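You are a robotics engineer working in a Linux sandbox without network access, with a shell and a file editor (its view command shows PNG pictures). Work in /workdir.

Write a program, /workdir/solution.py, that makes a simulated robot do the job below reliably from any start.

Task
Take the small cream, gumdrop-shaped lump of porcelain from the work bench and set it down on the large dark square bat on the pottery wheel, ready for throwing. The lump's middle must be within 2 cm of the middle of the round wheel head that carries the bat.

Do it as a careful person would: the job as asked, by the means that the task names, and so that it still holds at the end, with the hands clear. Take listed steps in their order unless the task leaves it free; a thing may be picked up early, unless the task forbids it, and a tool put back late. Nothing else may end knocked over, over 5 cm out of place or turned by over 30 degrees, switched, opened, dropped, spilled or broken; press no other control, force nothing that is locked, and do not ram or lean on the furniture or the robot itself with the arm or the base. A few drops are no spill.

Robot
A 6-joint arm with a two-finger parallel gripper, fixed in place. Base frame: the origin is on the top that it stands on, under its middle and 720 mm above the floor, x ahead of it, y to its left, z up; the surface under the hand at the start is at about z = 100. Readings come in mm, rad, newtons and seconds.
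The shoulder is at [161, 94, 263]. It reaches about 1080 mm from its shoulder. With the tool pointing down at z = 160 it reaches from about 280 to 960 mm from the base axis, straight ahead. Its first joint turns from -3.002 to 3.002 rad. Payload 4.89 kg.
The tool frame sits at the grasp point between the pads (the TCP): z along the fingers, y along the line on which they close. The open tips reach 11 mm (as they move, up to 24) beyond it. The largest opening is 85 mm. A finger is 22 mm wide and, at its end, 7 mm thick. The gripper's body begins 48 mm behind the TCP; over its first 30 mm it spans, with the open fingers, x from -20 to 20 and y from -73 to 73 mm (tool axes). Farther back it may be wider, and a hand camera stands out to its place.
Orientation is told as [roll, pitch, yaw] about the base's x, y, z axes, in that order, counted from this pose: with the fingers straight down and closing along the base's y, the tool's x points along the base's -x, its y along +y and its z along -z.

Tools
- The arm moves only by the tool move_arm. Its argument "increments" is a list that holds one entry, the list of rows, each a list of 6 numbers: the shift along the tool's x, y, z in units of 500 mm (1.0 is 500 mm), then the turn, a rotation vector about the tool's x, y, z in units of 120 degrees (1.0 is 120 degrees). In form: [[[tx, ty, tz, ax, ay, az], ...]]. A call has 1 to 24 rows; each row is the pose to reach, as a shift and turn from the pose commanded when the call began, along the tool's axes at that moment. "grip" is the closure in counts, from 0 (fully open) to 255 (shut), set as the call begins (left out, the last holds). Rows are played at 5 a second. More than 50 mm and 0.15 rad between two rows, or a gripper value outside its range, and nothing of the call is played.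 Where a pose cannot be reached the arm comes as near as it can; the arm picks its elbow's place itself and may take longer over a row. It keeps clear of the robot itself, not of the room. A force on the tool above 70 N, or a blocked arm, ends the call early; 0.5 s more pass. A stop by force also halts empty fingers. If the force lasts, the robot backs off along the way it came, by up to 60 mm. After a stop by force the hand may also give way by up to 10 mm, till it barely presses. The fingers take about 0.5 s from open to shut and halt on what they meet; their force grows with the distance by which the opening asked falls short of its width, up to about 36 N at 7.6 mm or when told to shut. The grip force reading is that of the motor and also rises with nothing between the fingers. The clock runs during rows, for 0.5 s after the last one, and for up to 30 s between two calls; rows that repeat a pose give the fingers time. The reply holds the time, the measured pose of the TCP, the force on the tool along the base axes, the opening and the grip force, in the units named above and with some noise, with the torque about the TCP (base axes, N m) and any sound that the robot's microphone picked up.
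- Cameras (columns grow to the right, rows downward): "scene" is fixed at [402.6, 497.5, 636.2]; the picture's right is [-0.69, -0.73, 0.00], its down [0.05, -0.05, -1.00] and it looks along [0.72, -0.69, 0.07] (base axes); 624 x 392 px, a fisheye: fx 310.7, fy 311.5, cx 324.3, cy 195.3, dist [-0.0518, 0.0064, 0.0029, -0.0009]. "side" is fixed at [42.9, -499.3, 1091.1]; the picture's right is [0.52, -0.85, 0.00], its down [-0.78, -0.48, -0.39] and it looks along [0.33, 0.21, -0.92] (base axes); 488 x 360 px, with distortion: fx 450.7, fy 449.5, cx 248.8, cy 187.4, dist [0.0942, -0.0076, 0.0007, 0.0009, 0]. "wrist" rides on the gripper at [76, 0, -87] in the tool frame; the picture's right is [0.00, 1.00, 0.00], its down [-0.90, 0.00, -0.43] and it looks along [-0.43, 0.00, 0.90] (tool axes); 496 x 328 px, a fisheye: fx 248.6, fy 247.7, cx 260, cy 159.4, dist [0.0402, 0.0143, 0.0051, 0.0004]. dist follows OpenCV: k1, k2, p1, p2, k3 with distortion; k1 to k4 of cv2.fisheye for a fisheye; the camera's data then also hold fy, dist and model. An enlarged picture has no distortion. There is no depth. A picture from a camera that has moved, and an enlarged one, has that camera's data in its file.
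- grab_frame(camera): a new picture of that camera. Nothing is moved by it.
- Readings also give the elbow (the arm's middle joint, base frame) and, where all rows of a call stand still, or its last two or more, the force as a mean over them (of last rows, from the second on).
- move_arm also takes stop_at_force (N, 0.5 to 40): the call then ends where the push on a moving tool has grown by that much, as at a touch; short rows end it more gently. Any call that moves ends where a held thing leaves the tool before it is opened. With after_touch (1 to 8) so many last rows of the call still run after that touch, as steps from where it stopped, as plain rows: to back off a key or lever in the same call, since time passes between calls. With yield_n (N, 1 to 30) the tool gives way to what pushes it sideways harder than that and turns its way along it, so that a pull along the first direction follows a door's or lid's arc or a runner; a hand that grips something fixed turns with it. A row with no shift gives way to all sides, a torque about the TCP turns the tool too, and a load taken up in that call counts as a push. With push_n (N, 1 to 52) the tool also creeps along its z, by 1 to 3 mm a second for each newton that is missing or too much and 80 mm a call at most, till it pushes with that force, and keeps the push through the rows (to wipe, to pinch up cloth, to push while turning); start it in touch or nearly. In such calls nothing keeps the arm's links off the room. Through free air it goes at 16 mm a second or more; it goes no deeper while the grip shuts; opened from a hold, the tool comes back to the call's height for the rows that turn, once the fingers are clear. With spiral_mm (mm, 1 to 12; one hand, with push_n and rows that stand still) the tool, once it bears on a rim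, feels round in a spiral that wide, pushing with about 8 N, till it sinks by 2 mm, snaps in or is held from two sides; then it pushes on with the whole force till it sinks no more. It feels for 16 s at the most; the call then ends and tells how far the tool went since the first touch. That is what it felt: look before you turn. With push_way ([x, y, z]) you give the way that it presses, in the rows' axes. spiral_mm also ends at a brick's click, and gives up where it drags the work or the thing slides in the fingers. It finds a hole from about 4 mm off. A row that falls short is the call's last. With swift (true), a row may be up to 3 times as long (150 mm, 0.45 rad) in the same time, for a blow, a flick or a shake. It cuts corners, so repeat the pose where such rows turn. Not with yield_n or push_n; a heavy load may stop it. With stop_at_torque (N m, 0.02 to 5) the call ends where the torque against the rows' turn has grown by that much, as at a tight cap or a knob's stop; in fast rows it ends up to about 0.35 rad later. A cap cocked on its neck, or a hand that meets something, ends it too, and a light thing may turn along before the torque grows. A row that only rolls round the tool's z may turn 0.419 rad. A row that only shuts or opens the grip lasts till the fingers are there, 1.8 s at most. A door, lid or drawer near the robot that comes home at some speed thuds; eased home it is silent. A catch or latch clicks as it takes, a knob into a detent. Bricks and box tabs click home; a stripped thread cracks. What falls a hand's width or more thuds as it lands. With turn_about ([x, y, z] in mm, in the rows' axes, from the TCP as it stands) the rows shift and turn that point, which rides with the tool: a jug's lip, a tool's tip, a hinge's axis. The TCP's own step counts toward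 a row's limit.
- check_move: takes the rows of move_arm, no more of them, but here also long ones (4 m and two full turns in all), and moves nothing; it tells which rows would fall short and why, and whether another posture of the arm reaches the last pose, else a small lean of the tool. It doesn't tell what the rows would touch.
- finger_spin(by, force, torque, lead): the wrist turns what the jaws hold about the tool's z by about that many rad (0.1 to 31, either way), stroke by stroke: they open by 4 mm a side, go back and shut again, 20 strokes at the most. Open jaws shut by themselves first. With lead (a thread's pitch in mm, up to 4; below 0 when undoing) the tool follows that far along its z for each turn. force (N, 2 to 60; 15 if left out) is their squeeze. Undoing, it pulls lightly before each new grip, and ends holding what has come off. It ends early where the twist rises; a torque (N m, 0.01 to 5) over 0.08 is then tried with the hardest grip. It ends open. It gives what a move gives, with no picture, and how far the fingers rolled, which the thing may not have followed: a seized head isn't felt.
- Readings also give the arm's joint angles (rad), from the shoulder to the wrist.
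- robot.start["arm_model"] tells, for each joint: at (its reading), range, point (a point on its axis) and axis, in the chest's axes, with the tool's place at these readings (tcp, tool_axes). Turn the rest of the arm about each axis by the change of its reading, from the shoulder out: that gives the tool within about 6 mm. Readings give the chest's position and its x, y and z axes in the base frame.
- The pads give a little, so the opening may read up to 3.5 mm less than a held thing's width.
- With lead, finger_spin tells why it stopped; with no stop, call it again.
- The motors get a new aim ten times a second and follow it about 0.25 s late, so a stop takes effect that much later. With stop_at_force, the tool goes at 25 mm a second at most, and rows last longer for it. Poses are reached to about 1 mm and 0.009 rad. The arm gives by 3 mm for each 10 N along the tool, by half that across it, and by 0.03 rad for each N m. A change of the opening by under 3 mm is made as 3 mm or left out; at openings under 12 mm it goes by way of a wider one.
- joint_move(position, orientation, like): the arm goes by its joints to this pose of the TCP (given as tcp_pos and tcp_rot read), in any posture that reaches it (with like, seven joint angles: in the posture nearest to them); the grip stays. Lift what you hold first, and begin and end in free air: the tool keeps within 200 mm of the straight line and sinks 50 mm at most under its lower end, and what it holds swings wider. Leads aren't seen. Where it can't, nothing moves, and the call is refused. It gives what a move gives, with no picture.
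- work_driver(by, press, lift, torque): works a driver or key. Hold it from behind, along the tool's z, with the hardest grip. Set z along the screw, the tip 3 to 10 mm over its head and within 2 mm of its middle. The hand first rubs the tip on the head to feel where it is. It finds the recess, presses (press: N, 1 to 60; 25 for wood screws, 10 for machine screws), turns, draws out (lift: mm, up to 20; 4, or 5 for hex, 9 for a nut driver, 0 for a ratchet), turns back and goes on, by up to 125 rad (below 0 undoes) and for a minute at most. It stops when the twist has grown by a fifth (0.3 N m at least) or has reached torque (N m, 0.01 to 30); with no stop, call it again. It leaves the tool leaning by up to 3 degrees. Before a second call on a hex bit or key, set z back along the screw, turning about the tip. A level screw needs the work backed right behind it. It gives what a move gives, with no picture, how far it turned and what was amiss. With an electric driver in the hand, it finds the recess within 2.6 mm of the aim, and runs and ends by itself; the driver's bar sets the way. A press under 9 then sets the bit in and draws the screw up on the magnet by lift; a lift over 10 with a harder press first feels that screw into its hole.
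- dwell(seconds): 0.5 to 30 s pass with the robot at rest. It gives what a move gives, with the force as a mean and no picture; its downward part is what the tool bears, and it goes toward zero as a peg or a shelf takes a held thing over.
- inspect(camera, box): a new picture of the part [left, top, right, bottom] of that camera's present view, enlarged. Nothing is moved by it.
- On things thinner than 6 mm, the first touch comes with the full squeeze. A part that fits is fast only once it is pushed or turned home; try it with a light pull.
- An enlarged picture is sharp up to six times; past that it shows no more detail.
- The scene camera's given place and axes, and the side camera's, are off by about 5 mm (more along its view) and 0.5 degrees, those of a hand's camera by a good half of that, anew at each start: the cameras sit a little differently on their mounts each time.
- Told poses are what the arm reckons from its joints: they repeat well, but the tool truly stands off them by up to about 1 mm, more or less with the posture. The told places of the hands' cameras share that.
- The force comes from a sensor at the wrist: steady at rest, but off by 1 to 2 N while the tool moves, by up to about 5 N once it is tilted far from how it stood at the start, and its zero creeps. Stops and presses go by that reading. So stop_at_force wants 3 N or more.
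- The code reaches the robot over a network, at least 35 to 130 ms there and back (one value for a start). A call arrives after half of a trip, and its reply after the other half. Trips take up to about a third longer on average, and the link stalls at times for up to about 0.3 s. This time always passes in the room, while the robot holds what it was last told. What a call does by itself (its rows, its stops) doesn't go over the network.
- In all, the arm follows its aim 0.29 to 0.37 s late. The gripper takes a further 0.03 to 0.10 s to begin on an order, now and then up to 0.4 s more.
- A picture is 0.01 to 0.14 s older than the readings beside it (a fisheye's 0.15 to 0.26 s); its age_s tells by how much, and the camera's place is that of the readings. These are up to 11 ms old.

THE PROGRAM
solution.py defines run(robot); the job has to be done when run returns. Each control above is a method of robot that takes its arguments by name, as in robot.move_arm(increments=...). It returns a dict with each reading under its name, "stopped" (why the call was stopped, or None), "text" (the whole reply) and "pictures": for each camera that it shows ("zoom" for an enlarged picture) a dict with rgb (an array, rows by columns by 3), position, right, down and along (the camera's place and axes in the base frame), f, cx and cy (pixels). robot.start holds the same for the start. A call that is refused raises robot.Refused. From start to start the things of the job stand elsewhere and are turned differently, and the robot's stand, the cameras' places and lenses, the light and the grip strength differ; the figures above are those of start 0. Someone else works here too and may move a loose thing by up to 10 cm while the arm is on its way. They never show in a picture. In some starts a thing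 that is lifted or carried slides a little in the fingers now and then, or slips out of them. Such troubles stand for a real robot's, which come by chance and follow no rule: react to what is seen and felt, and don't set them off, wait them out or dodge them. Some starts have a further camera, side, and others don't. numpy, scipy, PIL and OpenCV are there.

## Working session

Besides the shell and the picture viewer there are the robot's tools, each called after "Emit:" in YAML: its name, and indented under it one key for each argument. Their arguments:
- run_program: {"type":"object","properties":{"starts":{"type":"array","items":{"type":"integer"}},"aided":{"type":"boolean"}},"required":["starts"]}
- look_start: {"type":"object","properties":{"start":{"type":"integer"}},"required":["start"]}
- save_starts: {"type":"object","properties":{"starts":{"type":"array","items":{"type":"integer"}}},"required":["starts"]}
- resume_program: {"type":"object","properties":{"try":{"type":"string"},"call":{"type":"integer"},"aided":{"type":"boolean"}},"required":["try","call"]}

Start 0 reads:
t: 0.0
tcp_pos: [434.0, -207.8, 355.2]
tcp_rot: [-0.003, 0.0, -0.002]
ft_force: [0.0, 0.0, 0.0]
moment: [0.0, 0.0, 0.0]
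grip_width: 85.2
grip_force: 0.1
joint angles: [-0.824, -0.183, 0.0, 1.969, 1.789, 1.573, -0.822]
elbow: [12.9, 61.0, 680.9]
chest position: [0.1, -0.2, 262.9]
chest axes: [[1.0, -0.0004, 0.0], [0.0004, 1.0, 0.0], [0.0, 0.0, 1.0]]
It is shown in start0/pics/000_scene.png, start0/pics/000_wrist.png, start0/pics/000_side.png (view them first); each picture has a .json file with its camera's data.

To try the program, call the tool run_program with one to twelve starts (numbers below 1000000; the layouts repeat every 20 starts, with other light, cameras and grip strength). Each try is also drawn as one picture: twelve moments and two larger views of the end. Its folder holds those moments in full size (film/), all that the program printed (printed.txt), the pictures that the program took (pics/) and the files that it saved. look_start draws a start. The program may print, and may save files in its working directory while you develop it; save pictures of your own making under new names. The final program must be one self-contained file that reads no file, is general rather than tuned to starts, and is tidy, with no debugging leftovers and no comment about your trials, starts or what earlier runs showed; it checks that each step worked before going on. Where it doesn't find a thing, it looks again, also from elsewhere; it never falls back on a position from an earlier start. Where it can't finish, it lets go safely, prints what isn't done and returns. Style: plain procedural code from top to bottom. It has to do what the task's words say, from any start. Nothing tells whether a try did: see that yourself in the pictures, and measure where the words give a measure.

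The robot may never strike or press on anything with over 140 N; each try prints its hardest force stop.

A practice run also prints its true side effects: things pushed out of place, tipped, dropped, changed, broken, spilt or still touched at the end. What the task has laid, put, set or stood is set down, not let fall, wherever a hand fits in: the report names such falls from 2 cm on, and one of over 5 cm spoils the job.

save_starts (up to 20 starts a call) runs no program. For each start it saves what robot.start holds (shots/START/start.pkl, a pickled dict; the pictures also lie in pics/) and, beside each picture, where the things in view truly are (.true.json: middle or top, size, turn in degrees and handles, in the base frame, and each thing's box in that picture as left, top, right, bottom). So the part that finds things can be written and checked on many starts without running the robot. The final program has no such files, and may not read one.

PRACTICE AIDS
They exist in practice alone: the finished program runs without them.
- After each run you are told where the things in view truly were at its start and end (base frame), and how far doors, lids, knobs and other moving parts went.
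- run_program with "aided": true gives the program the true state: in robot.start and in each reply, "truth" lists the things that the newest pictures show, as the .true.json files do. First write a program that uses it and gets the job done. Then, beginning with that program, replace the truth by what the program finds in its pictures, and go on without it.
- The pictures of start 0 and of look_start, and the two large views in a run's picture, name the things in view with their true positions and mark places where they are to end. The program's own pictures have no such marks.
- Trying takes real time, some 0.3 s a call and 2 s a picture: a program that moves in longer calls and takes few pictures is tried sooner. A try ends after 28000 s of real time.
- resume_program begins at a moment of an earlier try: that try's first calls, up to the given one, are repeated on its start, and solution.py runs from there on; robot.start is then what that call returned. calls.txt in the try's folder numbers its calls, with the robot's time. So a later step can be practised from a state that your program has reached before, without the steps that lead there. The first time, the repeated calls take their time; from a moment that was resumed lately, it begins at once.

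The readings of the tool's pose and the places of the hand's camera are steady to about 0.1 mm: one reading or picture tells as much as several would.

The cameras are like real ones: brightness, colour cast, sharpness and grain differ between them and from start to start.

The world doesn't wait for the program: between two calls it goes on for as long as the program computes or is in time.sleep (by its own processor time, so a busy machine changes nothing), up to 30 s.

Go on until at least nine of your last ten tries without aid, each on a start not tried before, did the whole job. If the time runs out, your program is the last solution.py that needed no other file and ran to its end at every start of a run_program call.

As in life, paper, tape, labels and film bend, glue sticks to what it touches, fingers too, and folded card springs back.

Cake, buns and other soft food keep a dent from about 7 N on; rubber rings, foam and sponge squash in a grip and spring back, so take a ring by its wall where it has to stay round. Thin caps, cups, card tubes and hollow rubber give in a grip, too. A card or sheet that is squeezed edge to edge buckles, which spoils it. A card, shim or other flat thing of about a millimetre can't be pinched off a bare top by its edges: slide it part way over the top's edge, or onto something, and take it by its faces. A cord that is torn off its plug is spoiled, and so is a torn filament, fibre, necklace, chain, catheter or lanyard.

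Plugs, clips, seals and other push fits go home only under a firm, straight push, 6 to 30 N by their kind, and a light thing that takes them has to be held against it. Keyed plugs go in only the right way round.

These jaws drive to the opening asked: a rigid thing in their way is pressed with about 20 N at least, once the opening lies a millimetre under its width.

```bash
cd /workdir; ls -laR . | head -50; for f in start0/pics/*.json; do echo $f; cat $f; echo; done
```

```text
.:
total 16
drwxr-xr-x  4 agent agent 4096 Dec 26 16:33 .
drwxr-xr-x 22 root  root  4096 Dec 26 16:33 ..
drwxr-xr-x  2 agent agent 4096 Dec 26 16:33 pics
drwxr-xr-x  3 agent agent 4096 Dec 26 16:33 start0

./pics:
total 8
drwxr-xr-x 2 agent agent 4096 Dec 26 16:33 .
drwxr-xr-x 4 agent agent 4096 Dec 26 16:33 ..

./start0:
total 12
drwxr-xr-x 3 agent agent 4096 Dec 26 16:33 .
drwxr-xr-x 4 agent agent 4096 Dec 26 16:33 ..
drwxr-xr-x 2 agent agent 4096 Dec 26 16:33 pics

./start0/pics:
total 968
drwxr-xr-x 2 agent agent   4096 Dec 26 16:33 .
drwxr-xr-x 3 agent agent   4096 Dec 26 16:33 ..
-rw-r--r-- 1 agent agent    272 Jan  1  1970 000_scene.json
-rw-r--r-- 1 agent agent 404941 Jan  1  1970 000_scene.png
-rw-r--r-- 1 agent agent    273 Jan  1  1970 000_side.json
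-rw-r--r-- 1 agent agent 288789 Jan  1  1970 000_side.png
-rw-r--r-- 1 agent agent    269 Jan  1  1970 000_wrist.json
-rw-r--r-- 1 agent agent 270738 Jan  1  1970 000_wrist.png
start0/pics/000_scene.json
{"position": [402.6, 497.5, 636.2], "right": [-0.6881, -0.7256, 0.0], "down": [0.0532, -0.0504, -0.9973], "along": [0.7237, -0.6862, 0.0732], "f": 310.7, "cx": 324.3, "cy": 195.3, "fy": 311.5, "dist": [-0.0518, 0.0064, 0.0029, -0.0009], "model": "fisheye", "age_s": 0.252}
start0/pics/000_side.json
{"position": [42.9, -499.3, 1091.1], "right": [0.5236, -0.852, 0.0], "down": [-0.7837, -0.4816, -0.3922], "along": [0.3342, 0.2054, -0.9199], "f": 450.7, "cx": 248.8, "cy": 187.4, "fy": 449.5, "dist": [0.0942, -0.0076, 0.0007, 0.0009, 0], "model": "radial", "age_s": 0.081}
start0/pics/000_wrist.json
{"position": [358.3, -207.7, 442.3], "right": [0.0033, 1.0, -0.0023], "down": [0.9021, -0.002, 0.4315], "along": [0.4315, -0.0034, -0.9021], "f": 248.6, "cx": 260.0, "cy": 159.4, "fy": 247.7, "dist": [0.0402, 0.0143, 0.0051, 0.0004], "model": "fisheye", "age_s": 0.228}
```

View /workdir/start0/pics/000_scene.png

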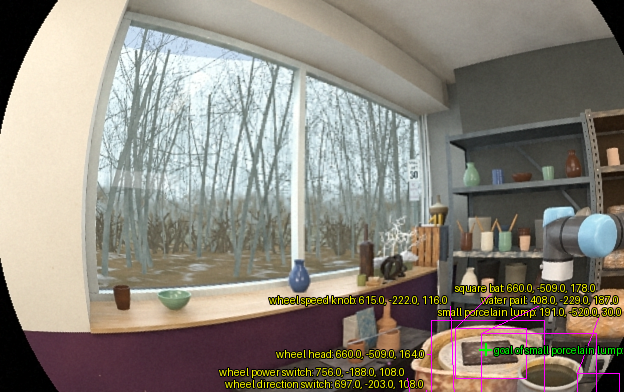

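View /workdir/start0/pics/000_wrist.png

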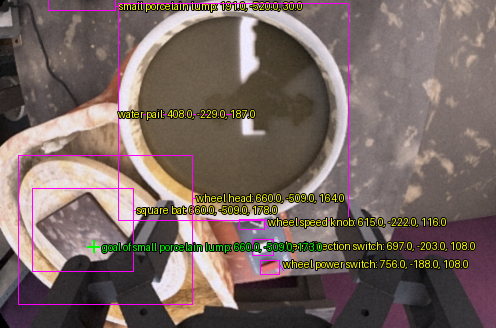

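View /workdir/start0/pics/000_side.png

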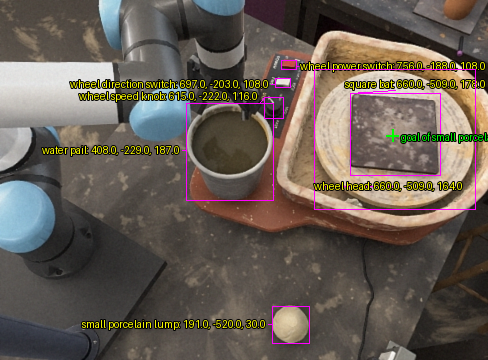

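Emit:
save_starts:
  starts: [0,1,2,3,4,5,6,7,8,9,10,11,12,13,14,15,16,17,18,19]

```text
shots/0: start.pkl, pics/000_scene.true.json, pics/000_wrist.true.json, pics/000_side.true.json
shots/1: start.pkl, pics/000_scene.true.json, pics/000_wrist.true.json, pics/000_side.true.json
shots/2: start.pkl, pics/000_scene.true.json, pics/000_wrist.true.json, pics/000_side.true.json
shots/3: start.pkl, pics/000_scene.true.json, pics/000_wrist.true.json, pics/000_side.true.json
shots/4: start.pkl, pics/000_scene.true.json, pics/000_wrist.true.json, pics/000_side.true.json
shots/5: start.pkl, pics/000_scene.true.json, pics/000_wrist.true.json, pics/000_side.true.json
shots/6: start.pkl, pics/000_scene.true.json, pics/000_wrist.true.json, pics/000_side.true.json
shots/7: start.pkl, pics/000_scene.true.json, pics/000_wrist.true.json, pics/000_side.true.json
shots/8: start.pkl, pics/000_scene.true.json, pics/000_wrist.true.json, pics/000_side.true.json
shots/9: start.pkl, pics/000_scene.true.json, pics/000_wrist.true.json, pics/000_side.true.json
shots/10: start.pkl, pics/000_scene.true.json, pics/000_wrist.true.json, pics/000_side.true.json
shots/11: start.pkl, pics/000_scene.true.json, pics/000_wrist.true.json, pics/000_side.true.json
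shots/12: start.pkl, pics/000_scene.true.json, pics/000_wrist.true.json, pics/000_side.true.json
shots/13: start.pkl, pics/000_scene.true.json, pics/000_wrist.true.json, pics/000_side.true.json
shots/14: start.pkl, pics/000_scene.true.json, pics/000_wrist.true.json, pics/000_side.true.json
shots/15: start.pkl, pics/000_scene.true.json, pics/000_wrist.true.json, pics/000_side.true.json
shots/16: start.pkl, pics/000_scene.true.json, pics/000_wrist.true.json, pics/000_side.true.json
shots/17: start.pkl, pics/000_scene.true.json, pics/000_wrist.true.json, pics/000_side.true.json
shots/18: start.pkl, pics/000_scene.true.json, pics/000_wrist.true.json, pics/000_side.true.json
shots/19: start.pkl, pics/000_scene.true.json, pics/000_wrist.true.json, pics/000_side.true.json
```

```bash
cd /workdir; ls -R shots | head -40; ls pics | head; nproc; python3 -c "import cv2, numpy, scipy, sys; print(cv2.__version__, numpy.__version__, scipy.__version__, sys.version)"; pip list 2>/dev/null
```

```text
shots:
0
1
10
11
12
13
14
15
16
17
18
19
2
3
4
5
6
7
8
9

shots/0:
pics
start.pkl

shots/0/pics:
000_scene.json
000_scene.png
000_scene.true.json
000_side.json
000_side.png
000_side.true.json
000_wrist.json
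000_wrist.png
000_wrist.true.json

shots/1:
pics
start.pkl
2
4.12.0 2.3.5 1.16.1 3.13.15 (main, Aug  5 2026, 12:25:43) [GCC 15.3.0]
```

```bash
cd /workdir; cat shots/0/pics/000_side.true.json; echo; cat shots/0/pics/000_wrist.true.json; echo; python3 -c "
import pickle, numpy as np
d=pickle.load(open('shots/0/start.pkl','rb'))
for k,v in d.items():
    if k=='pictures':
        for c,p in v.items(): print(c,{a:(b if a!='rgb' else b.shape) for a,b in p.items()})
    else: print(k,v)
"
```

```text
{"time_s": 0.0, "things": [{"name": "small porcelain lump", "centre": [191.0, -520.0, 30.0], "corners": [[215.0, -553.0, 17.0], [224.0, -497.0, 17.0], [167.0, -487.0, 17.0], [159.0, -543.0, 17.0]], "top_z": 73.0, "box": [272, 306, 309, 343]}, {"name": "wheel head", "top": [660.0, -509.0, 173.0], "size": [220.0, 220.0], "yaw": 180.0}, {"name": "water pail", "centre": [408.0, -229.0, 187.0], "size": [167.0, 167.0, 174.0], "yaw": 180.0, "tilt": 0, "foot_top_z": [100.0, 274.0], "box": [186, 103, 273, 200]}, {"name": "wheel speed knob", "centre": [615.0, -222.0, 116.0], "handles": [[615.0, -222.0, 122.0]], "moves": "turns", "axis": [0.0, 0.0, -1.0], "pivot": [615.0, -222.0, 102.0], "now": 0.0, "shut_open": [0.0, 200.0], "box": [264, 97, 283, 118]}, {"name": "wheel direction switch", "centre": [697.0, -203.0, 108.0], "handles": [[697.0, -202.0, 113.0]], "moves": "turns", "axis": [-0.97, -0.24, 0.0], "pivot": [697.0, -203.0, 107.0], "now": 14.0, "shut_open": [14.0, -14.0], "box": [275, 78, 290, 87]}, {"name": "wheel power switch", "centre": [756.0, -188.0, 108.0], "handles": [[755.0, -187.0, 113.0]], "moves": "turns", "axis": [-0.97, -0.24, 0.0], "pivot": [756.0, -189.0, 107.0], "now": 14.0, "shut_open": [14.0, -14.0], "box": [281, 60, 296, 69]}, {"name": "square bat", "centre": [660.0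, -509.0, 178.0], "size": [191.0, 191.0, 9.0], "yaw": -155.0, "tilt": 0, "foot_top_z": [173.0, 182.0], "box": [350, 93, 440, 175]}, {"name": "wheel head", "centre": [660.0, -509.0, 164.0], "moves": "turns", "axis": [0.0, 0.0, 1.0], "pivot": [660.0, -509.0, 173.0], "now": -0.0, "shut_open": [0.0, 360.0], "box": [314, 69, 475, 209]}]}
{"time_s": 0.0, "things": [{"name": "small porcelain lump", "centre": [191.0, -520.0, 30.0], "corners": [[215.0, -553.0, 17.0], [224.0, -497.0, 17.0], [167.0, -487.0, 17.0], [159.0, -543.0, 17.0]], "top_z": 73.0, "box": [48, -55, 115, 10]}, {"name": "wheel head", "top": [660.0, -509.0, 173.0], "size": [220.0, 220.0], "yaw": 180.0}, {"name": "water pail", "centre": [408.0, -229.0, 187.0], "size": [167.0, 167.0, 174.0], "yaw": 180.0, "tilt": 0, "foot_top_z": [100.0, 274.0], "box": [118, 3, 348, 220]}, {"name": "wheel speed knob", "centre": [615.0, -222.0, 116.0], "handles": [[615.0, -222.0, 122.0]], "moves": "turns", "axis": [0.0, 0.0, -1.0], "pivot": [615.0, -222.0, 102.0], "now": 0.0, "shut_open": [0.0, 200.0], "box": [239, 219, 264, 229]}, {"name": "wheel direction switch", "centre": [697.0, -203.0, 108.0], "handles": [[697.0, -202.0, 113.0]], "moves": "turns", "axis": [-0.97, -0.24, 0.0], "pivot": [697.0, -203.0, 107.0], "now": 14.0, "shut_open": [14.0, -14.0], "box": [252, 239, 273, 255]}, {"name": "wheel power switch", "centre": [756.0, -188.0, 108.0], "handles": [[755.0, -187.0, 113.0]], "moves": "turns", "axis": [-0.97, -0.24, 0.0], "pivot": [756.0, -189.0, 107.0], "now": 14.0, "shut_open": [14.0, -14.0], "box": [260, 260, 279, 274]}, {"name": "square bat", "centre": [660.0, -509.0, 178.0], "size": [191.0, 191.0, 9.0], "yaw": -155.0, "tilt": 0, "foot_top_z": [173.0, 182.0], "box": [32, 188, 133, 271]}, {"name": "wheel head", "centre": [660.0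, -509.0, 164.0], "moves": "turns", "axis": [0.0, 0.0, 1.0], "pivot": [660.0, -509.0, 173.0], "now": -0.0, "shut_open": [0.0, 360.0], "box": [18, 155, 192, 304]}]}
stopped None
text t: 0.0
tcp_pos: [434.0, -207.8, 355.2]
tcp_rot: [-0.003, 0.0, -0.002]
ft_force: [0.0, 0.0, 0.0]
moment: [0.0, 0.0, 0.0]
grip_width: 85.2
grip_force: 0.1
joint angles: [-0.824, -0.183, 0.0, 1.969, 1.789, 1.573, -0.822]
elbow: [12.9, 61.0, 680.9]
chest position: [0.1, -0.2, 262.9]
chest axes: [[1.0, -0.0004, 0.0], [0.0004, 1.0, 0.0], [0.0, 0.0, 1.0]]
t 0.0
tcp_pos [434.0, -207.8, 355.2]
tcp_rot [-0.003, 0.0, -0.002]
ft_force [0.0, 0.0, 0.0]
moment [0.0, 0.0, 0.0]
grip_width 85.2
grip_force 0.1
joint angles [-0.824, -0.183, 0.0, 1.969, 1.789, 1.573, -0.822]
elbow [12.9, 61.0, 680.9]
chest position [0.1, -0.2, 262.9]
chest axes [[1.0, -0.0004, 0.0], [0.0004, 1.0, 0.0], [0.0, 0.0, 1.0]]
scene {'position': array([402.6, 497.5, 636.2]), 'right': array([-0.6881, -0.7256,  0.    ]), 'down': array([ 0.0532, -0.0504, -0.9973]), 'along': array([ 0.7237, -0.6862,  0.0732]), 'f': 310.7, 'cx': 324.3, 'cy': 195.3, 'fy': 311.5, 'dist': array([-0.0518,  0.0064,  0.0029, -0.0009]), 'model': 'fisheye', 'age_s': 0.252, 'rgb': (392, 624, 3)}
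wrist {'position': array([ 358.3, -207.7,  442.3]), 'right': array([ 0.0033,  1.    , -0.0023]), 'down': array([ 0.9021, -0.002 ,  0.4315]), 'along': array([ 0.4315, -0.0034, -0.9021]), 'f': 248.6, 'cx': 260.0, 'cy': 159.4, 'fy': 247.7, 'dist': array([0.0402, 0.0143, 0.0051, 0.0004]), 'model': 'fisheye', 'age_s': 0.228, 'rgb': (328, 496, 3)}
side {'position': array([  42.9, -499.3, 1091.1]), 'right': array([ 0.5236, -0.852 ,  0.    ]), 'down': array([-0.7837, -0.4816, -0.3922]), 'along': array([ 0.3342,  0.2054, -0.9199]), 'f': 450.7, 'cx': 248.8, 'cy': 187.4, 'fy': 449.5, 'dist': array([ 0.0942, -0.0076,  0.0007,  0.0009,  0.    ]), 'model': 'radial', 'age_s': 0.081, 'rgb': (360, 488, 3)}
arm_model {'at': [-0.82449, -0.18256, 0.0, 1.96908, 1.78931, 1.57237, -0.82275], 'range': [[-2.96706, 2.96706], [-1.65806, 1.95477], [0.0, 0.0], [0.03491, 2.86234], [-1.15192, 4.76475], [-2.96706, 2.96706], [-3.05433, 3.05433]], 'point': [[60.0, 0.0, 0.0], [161.3, 93.7, 0.0], [161.3, 93.7, 0.0], [12.8, 61.4, 418.0], [272.7, -219.8, 334.0], [366.0, -133.5, 334.0], [433.9, -207.3, 234.3]], 'axis': [[0.0, 0.0, 1.0], [0.7342, 0.6789, 0.0], [0.0, 0.0, 0.0], [0.7342, 0.6789, 0.0], [-0.7342, -0.6789, 0.0], [-0.6789, 0.7342, -0.0027], [0.0006, -0.0031, -1.0]], 'slides': [False, False, False, False, False, False, False], 'tcp': [434.0, -207.7, 92.3], 'tool_axes': [[-1.0, 0.0018, -0.0006], [0.0018, 1.0, -0.0031], [0.0006, -0.0031, -1.0]]}
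```

```bash
cd /workdir; cat > mont.py <<'E'
import cv2, numpy as np, sys
def mont(files, out, cols, scale=1.0, labels=None):
    ims=[cv2.imread(f) if isinstance(f,str) else f for f in files]
    ims=[cv2.resize(i,None,fx=scale,fy=scale,interpolation=cv2.INTER_AREA) for i in ims]
    h=max(i.shape[0] for i in ims); w=max(i.shape[1] for i in ims)
    rows=(len(ims)+cols-1)//cols
    M=np.zeros((rows*h,cols*w,3),np.uint8)
    for k,i in enumerate(ims):
        i=i.copy()
        cv2.putText(i,str(labels[k] if labels else k),(5,20),0,0.7,(0,255,0),2)
        M[k//cols*h:k//cols*h+i.shape[0],k%cols*w:k%cols*w+i.shape[1]]=i
    cv2.imwrite(out,M)
E
mkdir -p v; python3 -c "
from mont import *
for c in ['side','wrist','scene']:
    mont([f'shots/{i}/pics/000_{c}.png' for i in range(20)],f'v/{c}.png',4,1 if c!='scene' else 0.75)
"
```

```text
(no output)
```

View /workdir/v/side.png

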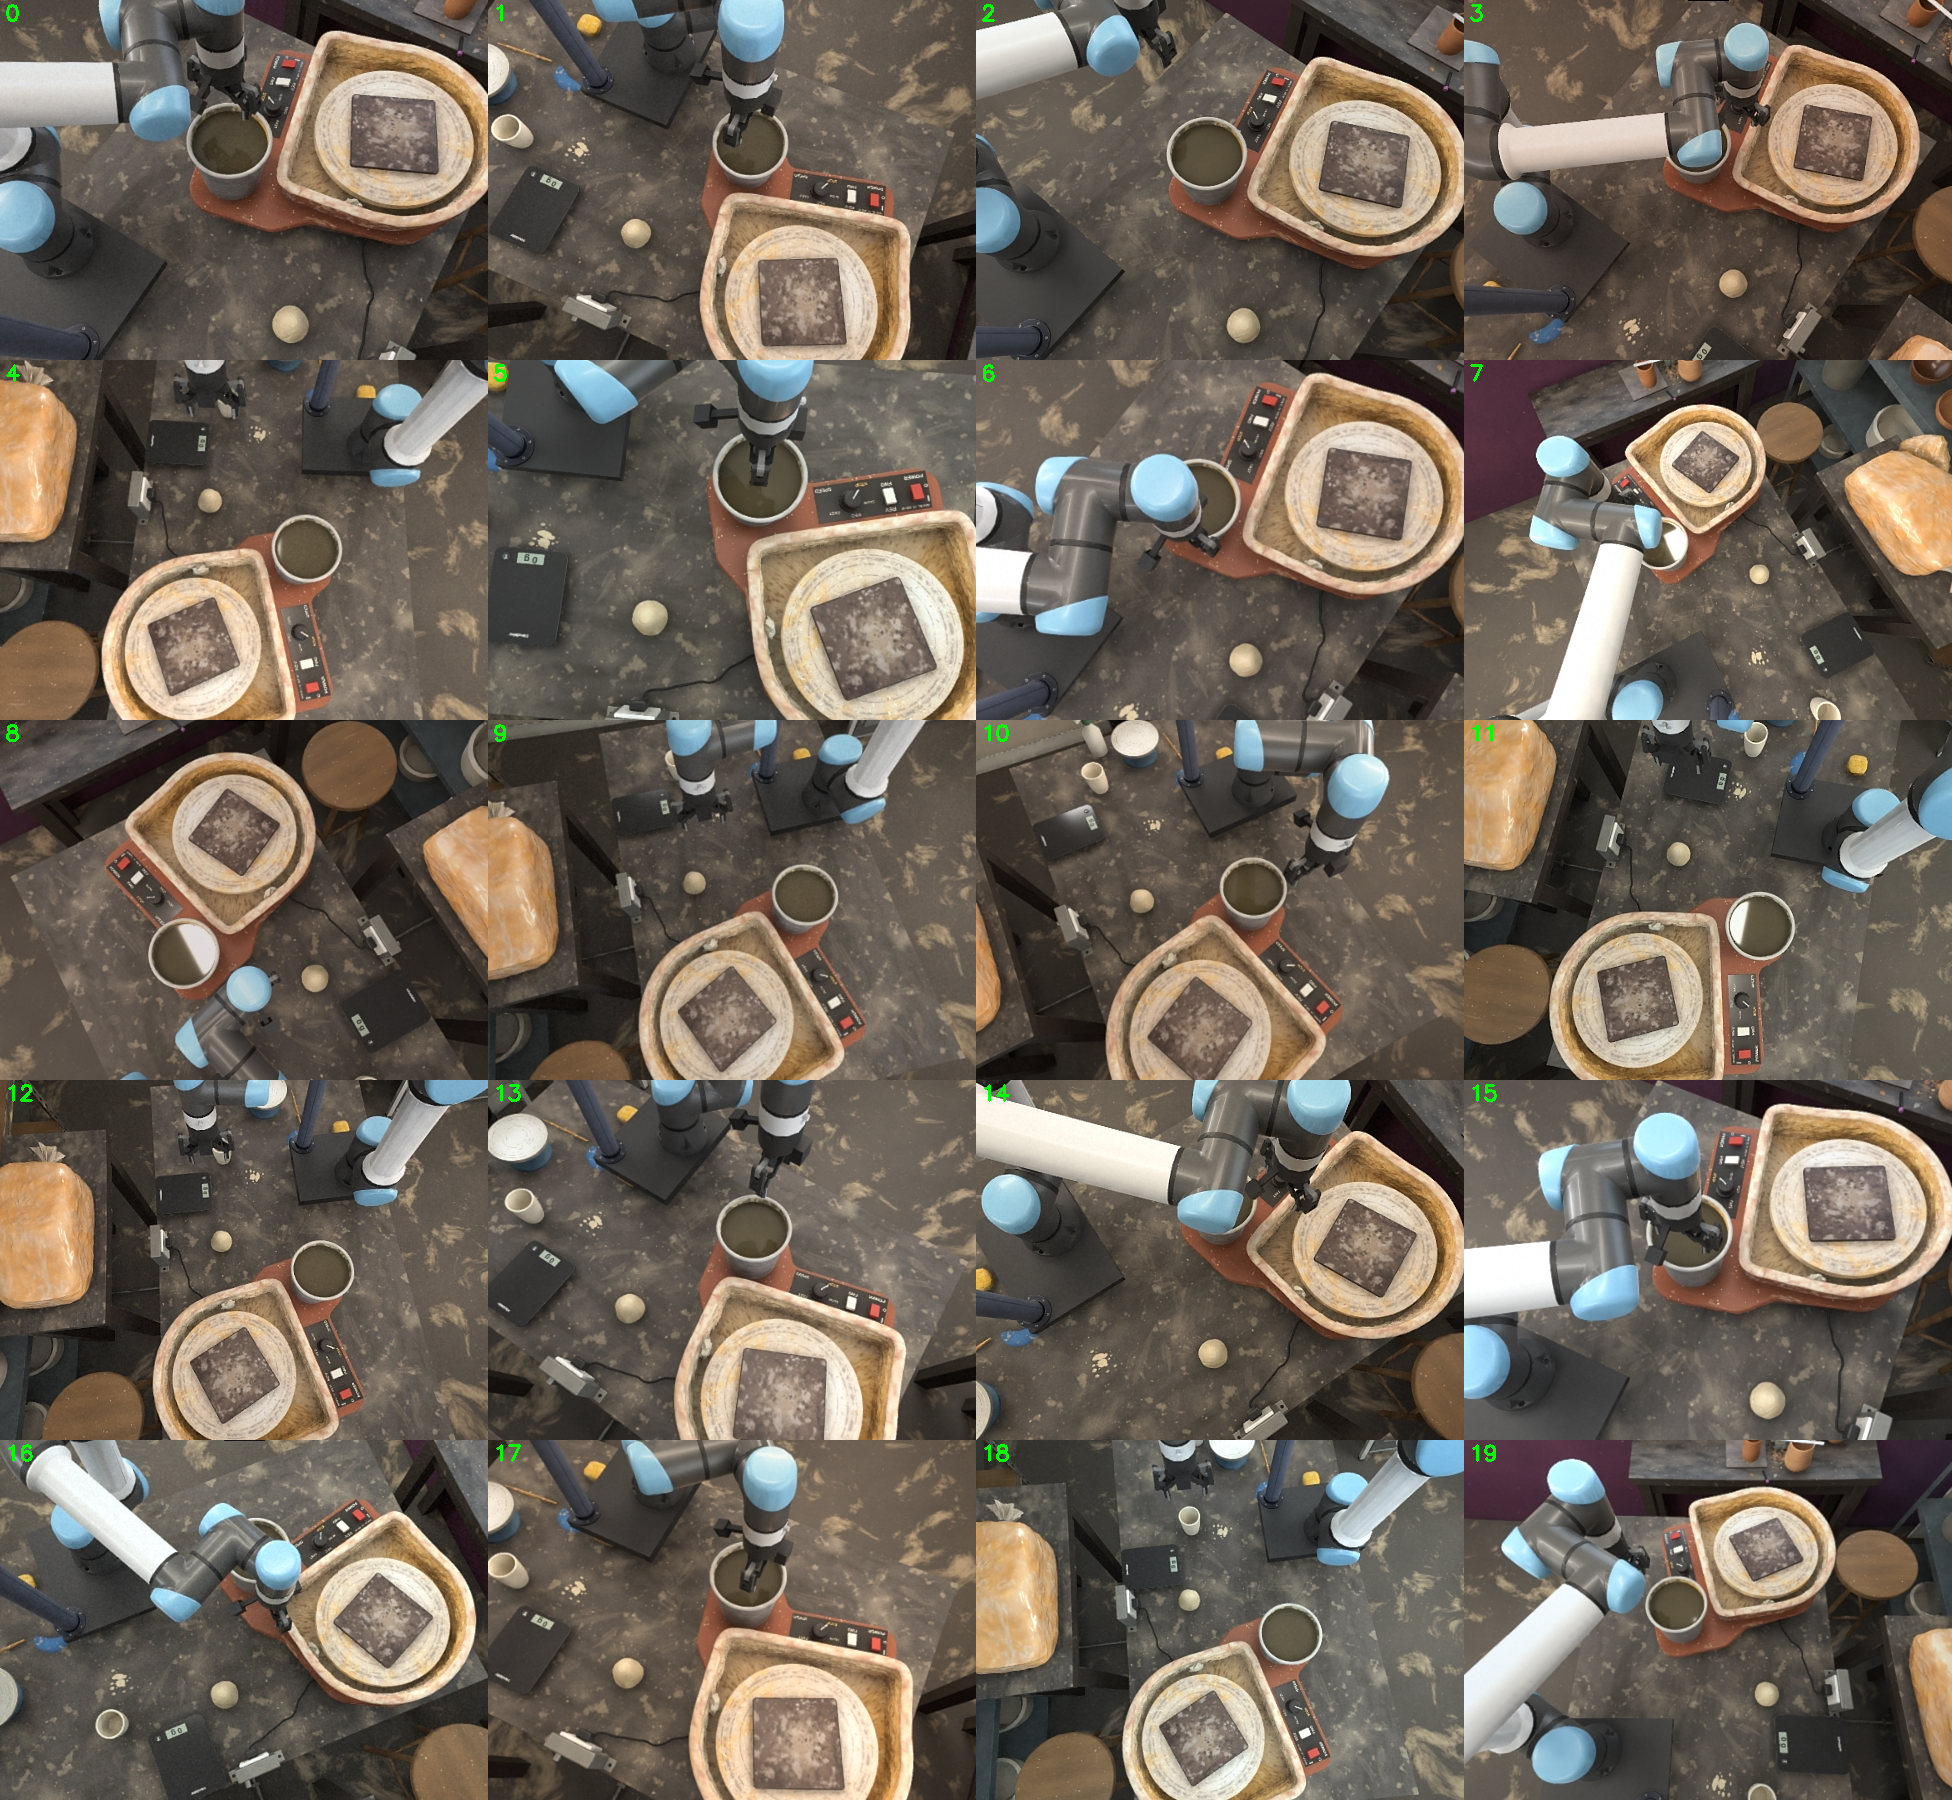

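View /workdir/v/wrist.png

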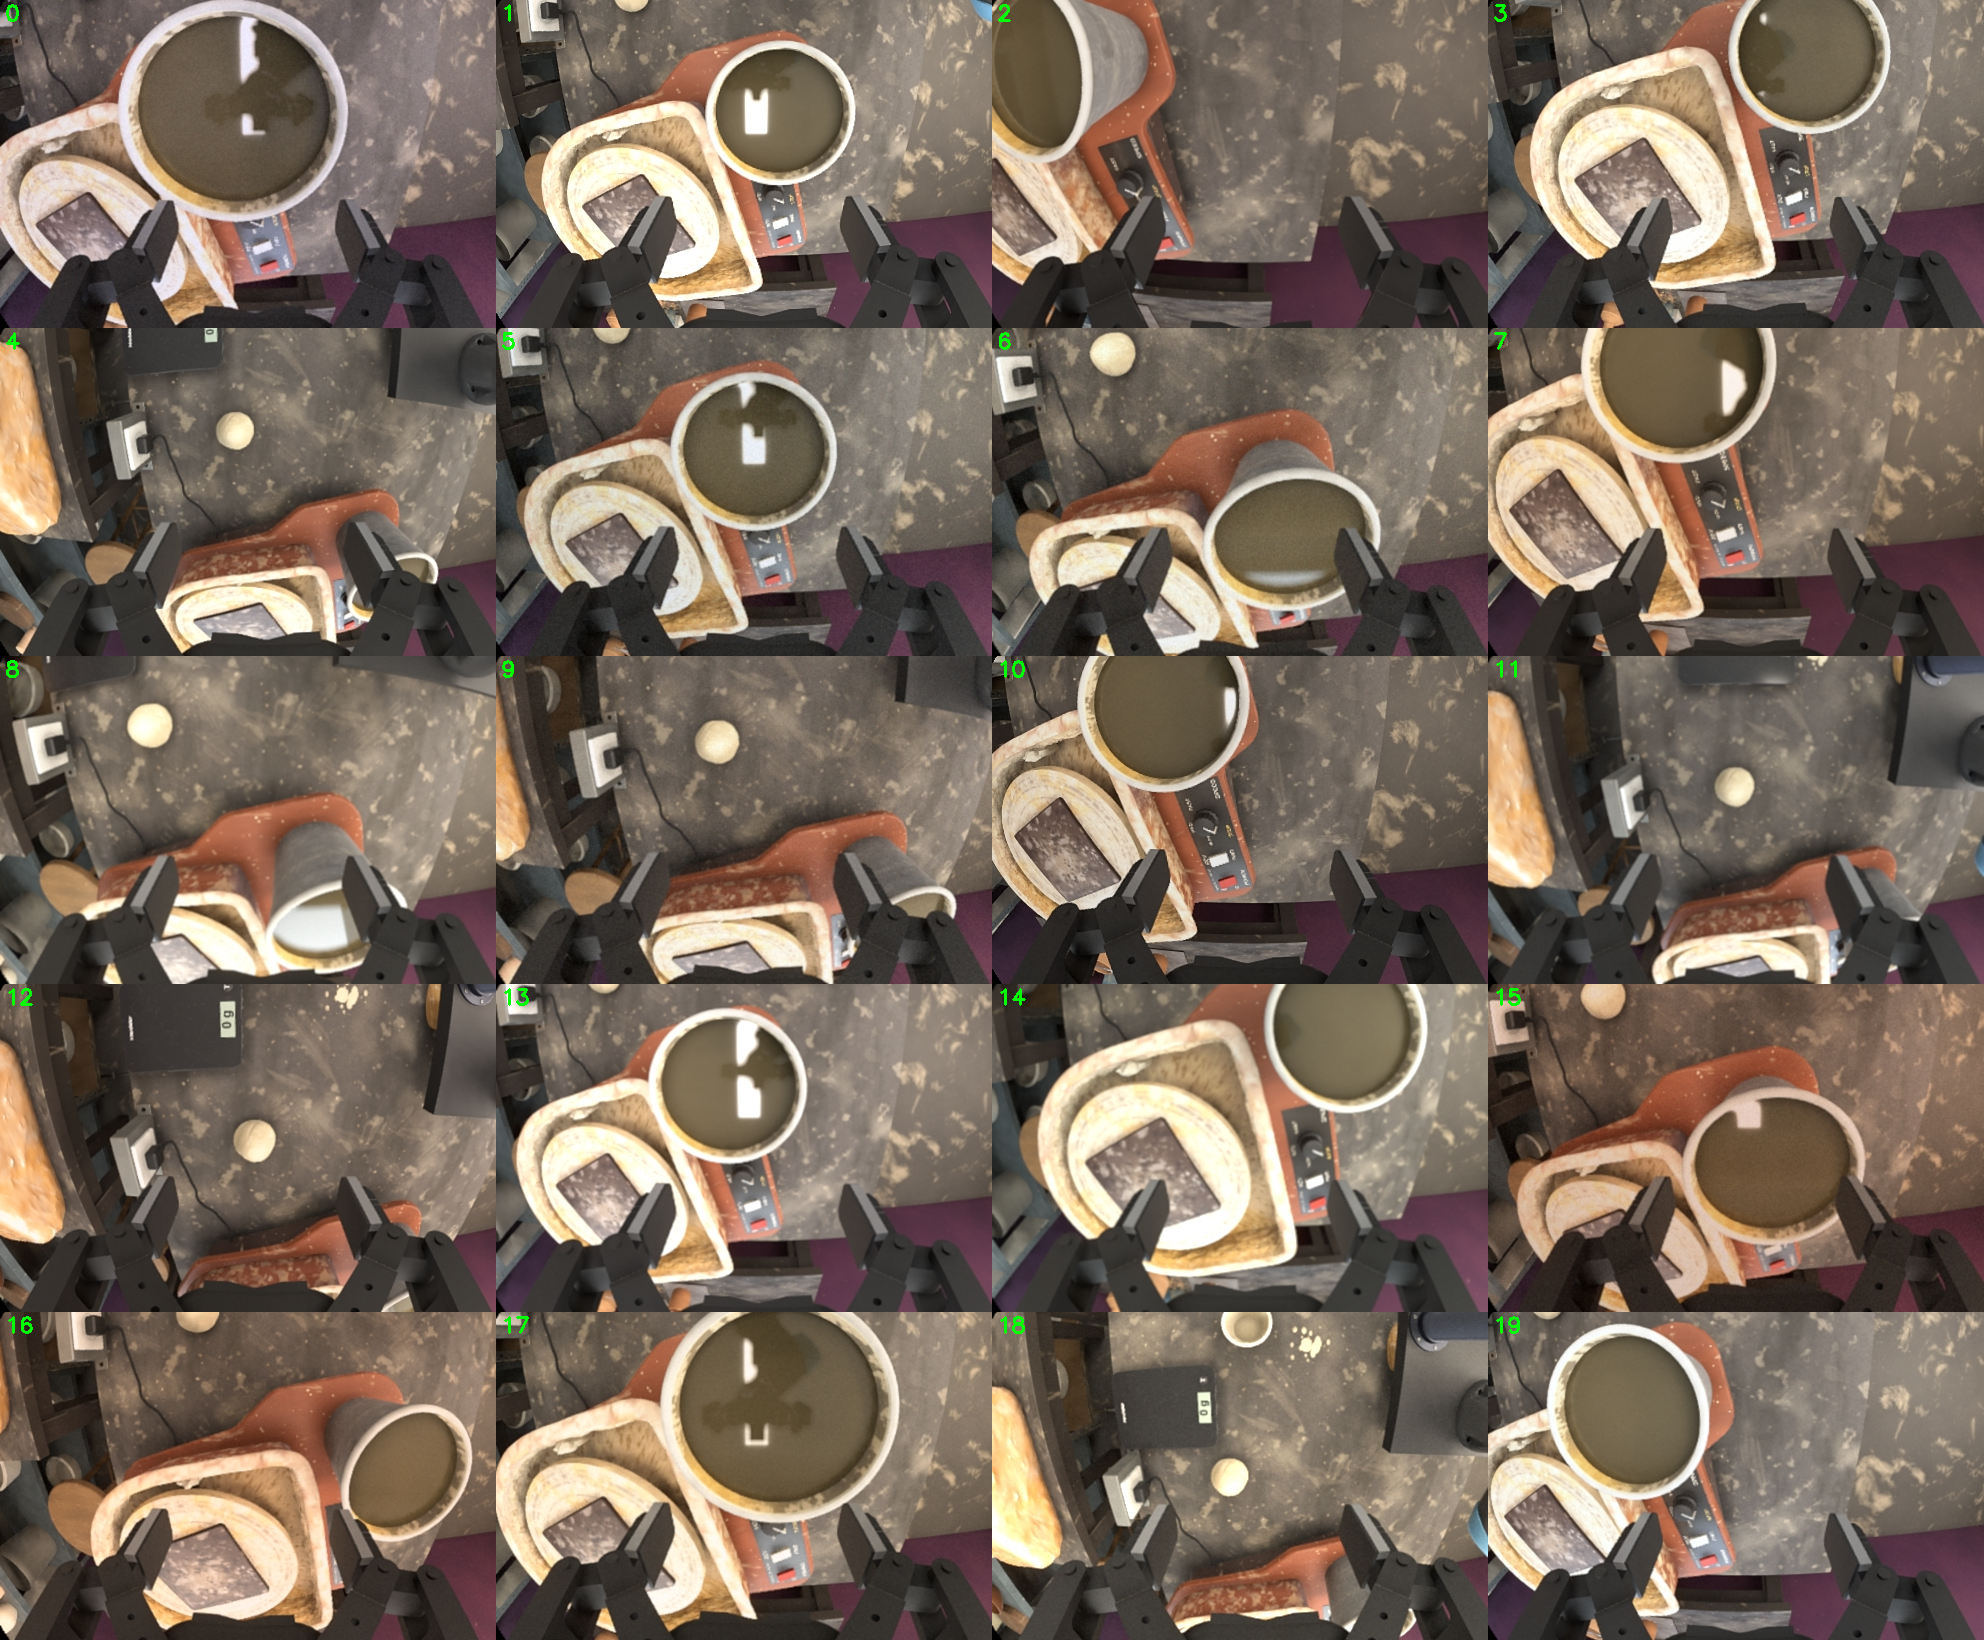

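View /workdir/v/scene.png

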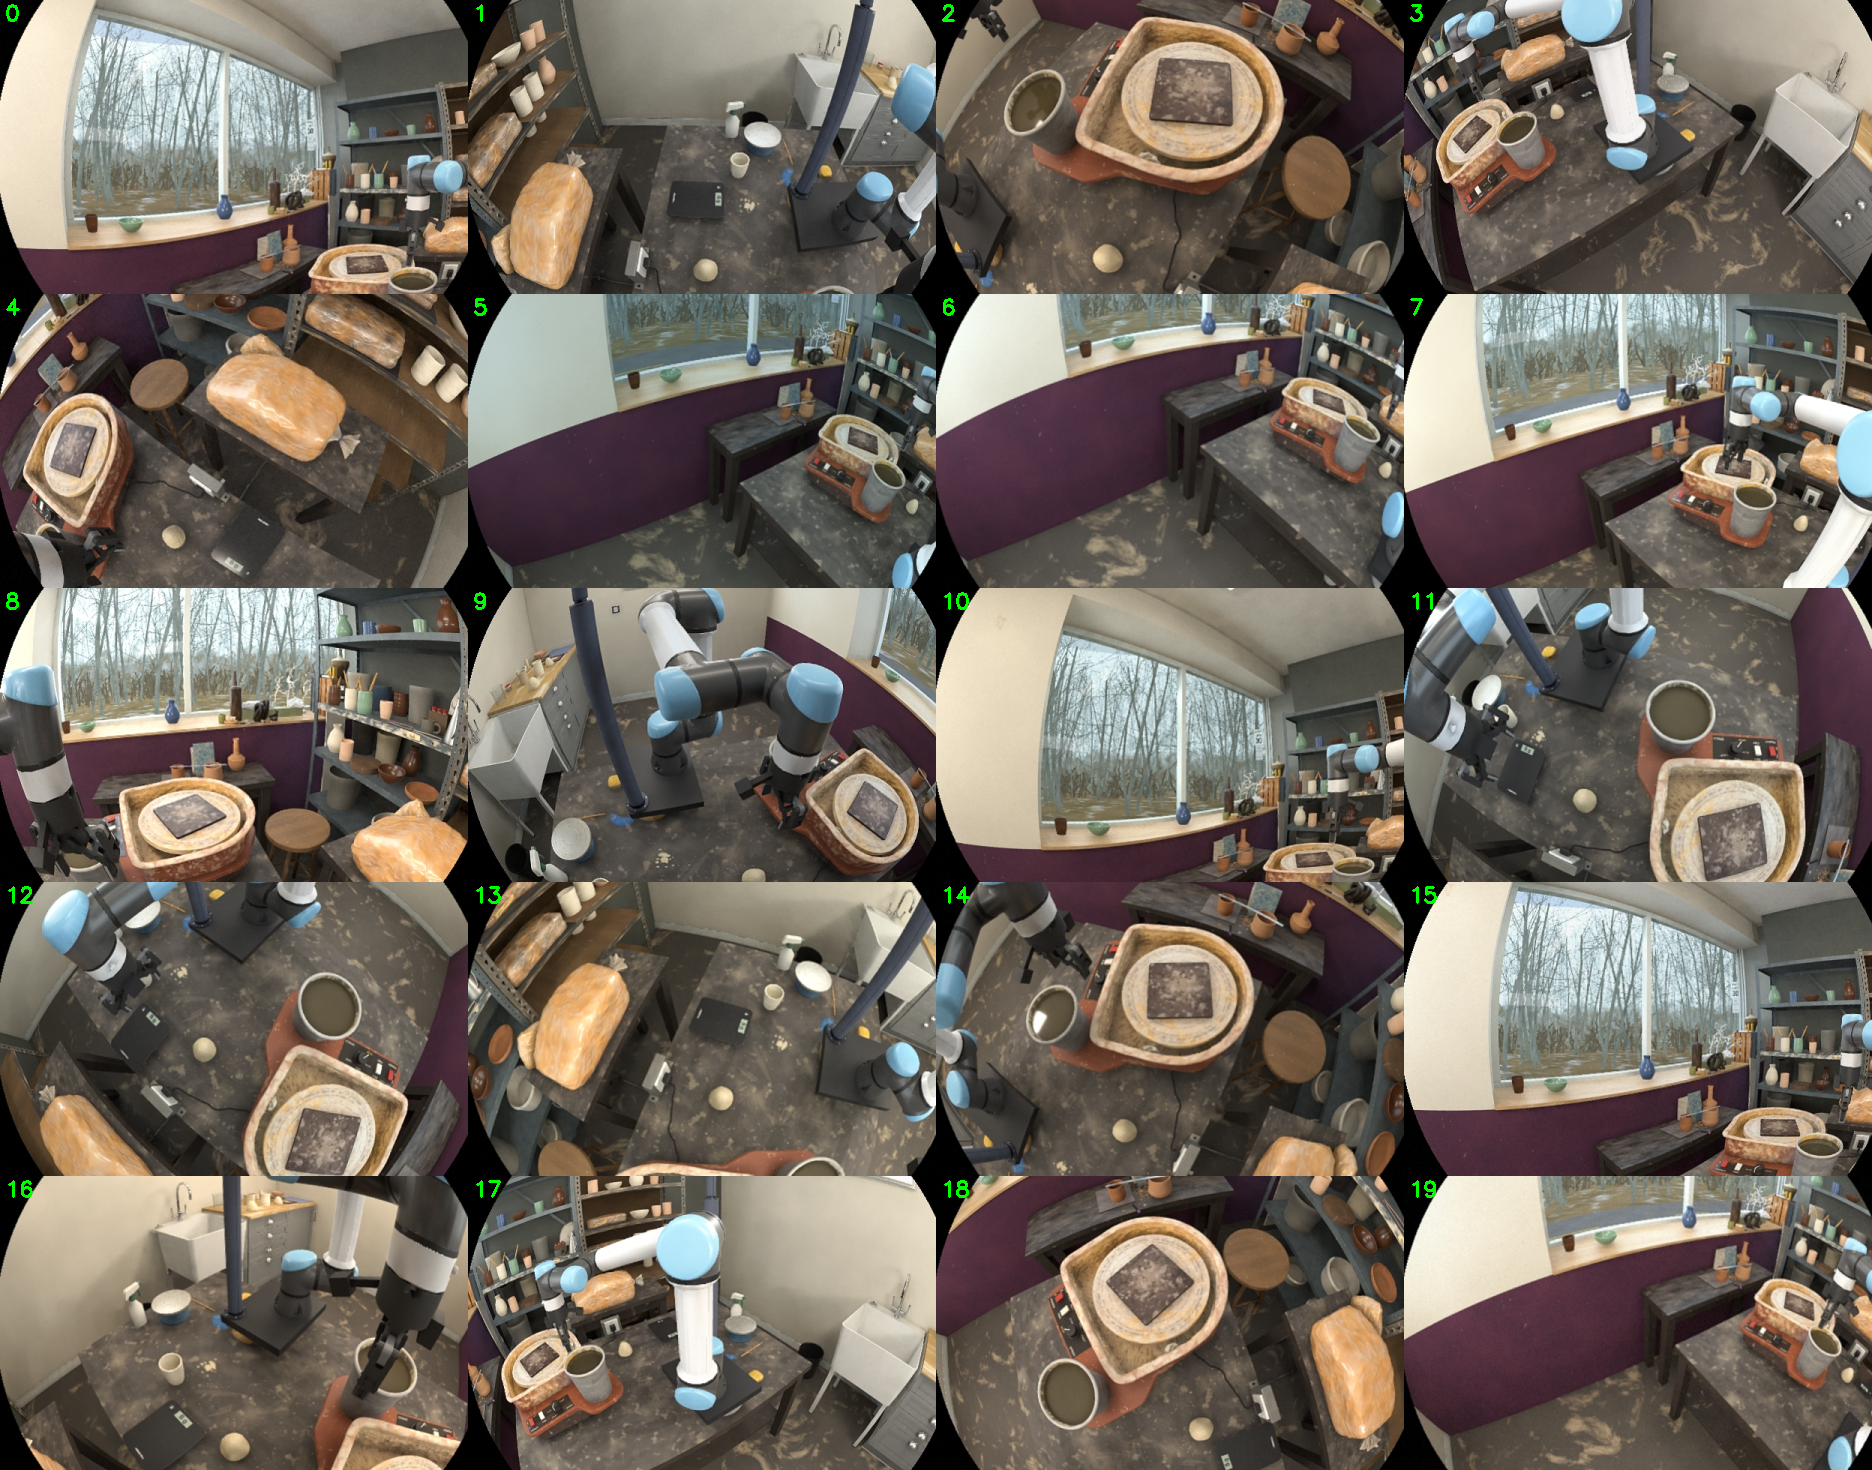

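```bash
cd /workdir; cat > truth.py <<'E'
import json, glob, pickle
def truth(s):
    T={}
    for f in glob.glob(f'shots/{s}/pics/*.true.json'):
        for t in json.load(open(f))['things']:
            T.setdefault(t['name'],{}).update({k:v for k,v in t.items() if k!='box'})
    return T
def start(s): return pickle.load(open(f'shots/{s}/start.pkl','rb'))
E
python3 -c "
from truth import *
import numpy as np
for s in range(20):
    T=truth(s); d=start(s)
    L=T.get('small porcelain lump',{}); c=np.array(L.get('corners',[[0,0,0]]*4))
    print(s,'tcp',d['tcp_pos'],d['tcp_rot'],'L',L.get('centre'),L.get('top_z'),c[0,2],round(np.linalg.norm(c[0]-c[1])),round(np.linalg.norm(c[2]-c[1])),'H',T['wheel head'].get('top'),T['wheel head'].get('size'),'B',T['square bat']['centre'],T['square bat']['size'],T['square bat']['yaw'],'P',T['water pail']['centre'],T['water pail']['size'])
    print('    ',[k for k in T if k not in ('small porcelain lump','wheel head','square bat','water pail','wheel speed knob','wheel direction switch','wheel power switch')], {c:p['position'].tolist() for c,p in d['pictures'].items()})
"
```

```text
0 tcp [434.0, -207.8, 355.2] [-0.003, 0.0, -0.002] L [191.0, -520.0, 30.0] 73.0 17.0 57 58 H [660.0, -509.0, 173.0] [220.0, 220.0] B [660.0, -509.0, 178.0] [191.0, 191.0, 9.0] -155.0 P [408.0, -229.0, 187.0] [167.0, 167.0, 174.0]
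     [] {'scene': [402.6, 497.5, 636.2], 'wrist': [358.3, -207.7, 442.3], 'side': [42.9, -499.3, 1091.1]}Traceback (most recent call last):
  File "<string>", line 7, in <module>
    print(s,'tcp',d['tcp_pos'],d['tcp_rot'],'L',L.get('centre'),L.get('top_z'),c[0,2],round(np.linalg.norm(c[0]-c[1])),round(np.linalg.norm(c[2]-c[1])),'H',T['wheel head'].get('top'),T['wheel head'].get('size'),'B',T['square bat']['centre'],T['square bat']['size'],T['square bat']['yaw'],'P',T['water pail']['centre'],T['water pail']['size'])
                                                                                                                                                                                                                       ~^^^^^^^^^^^^^^
KeyError: 'square bat'
```

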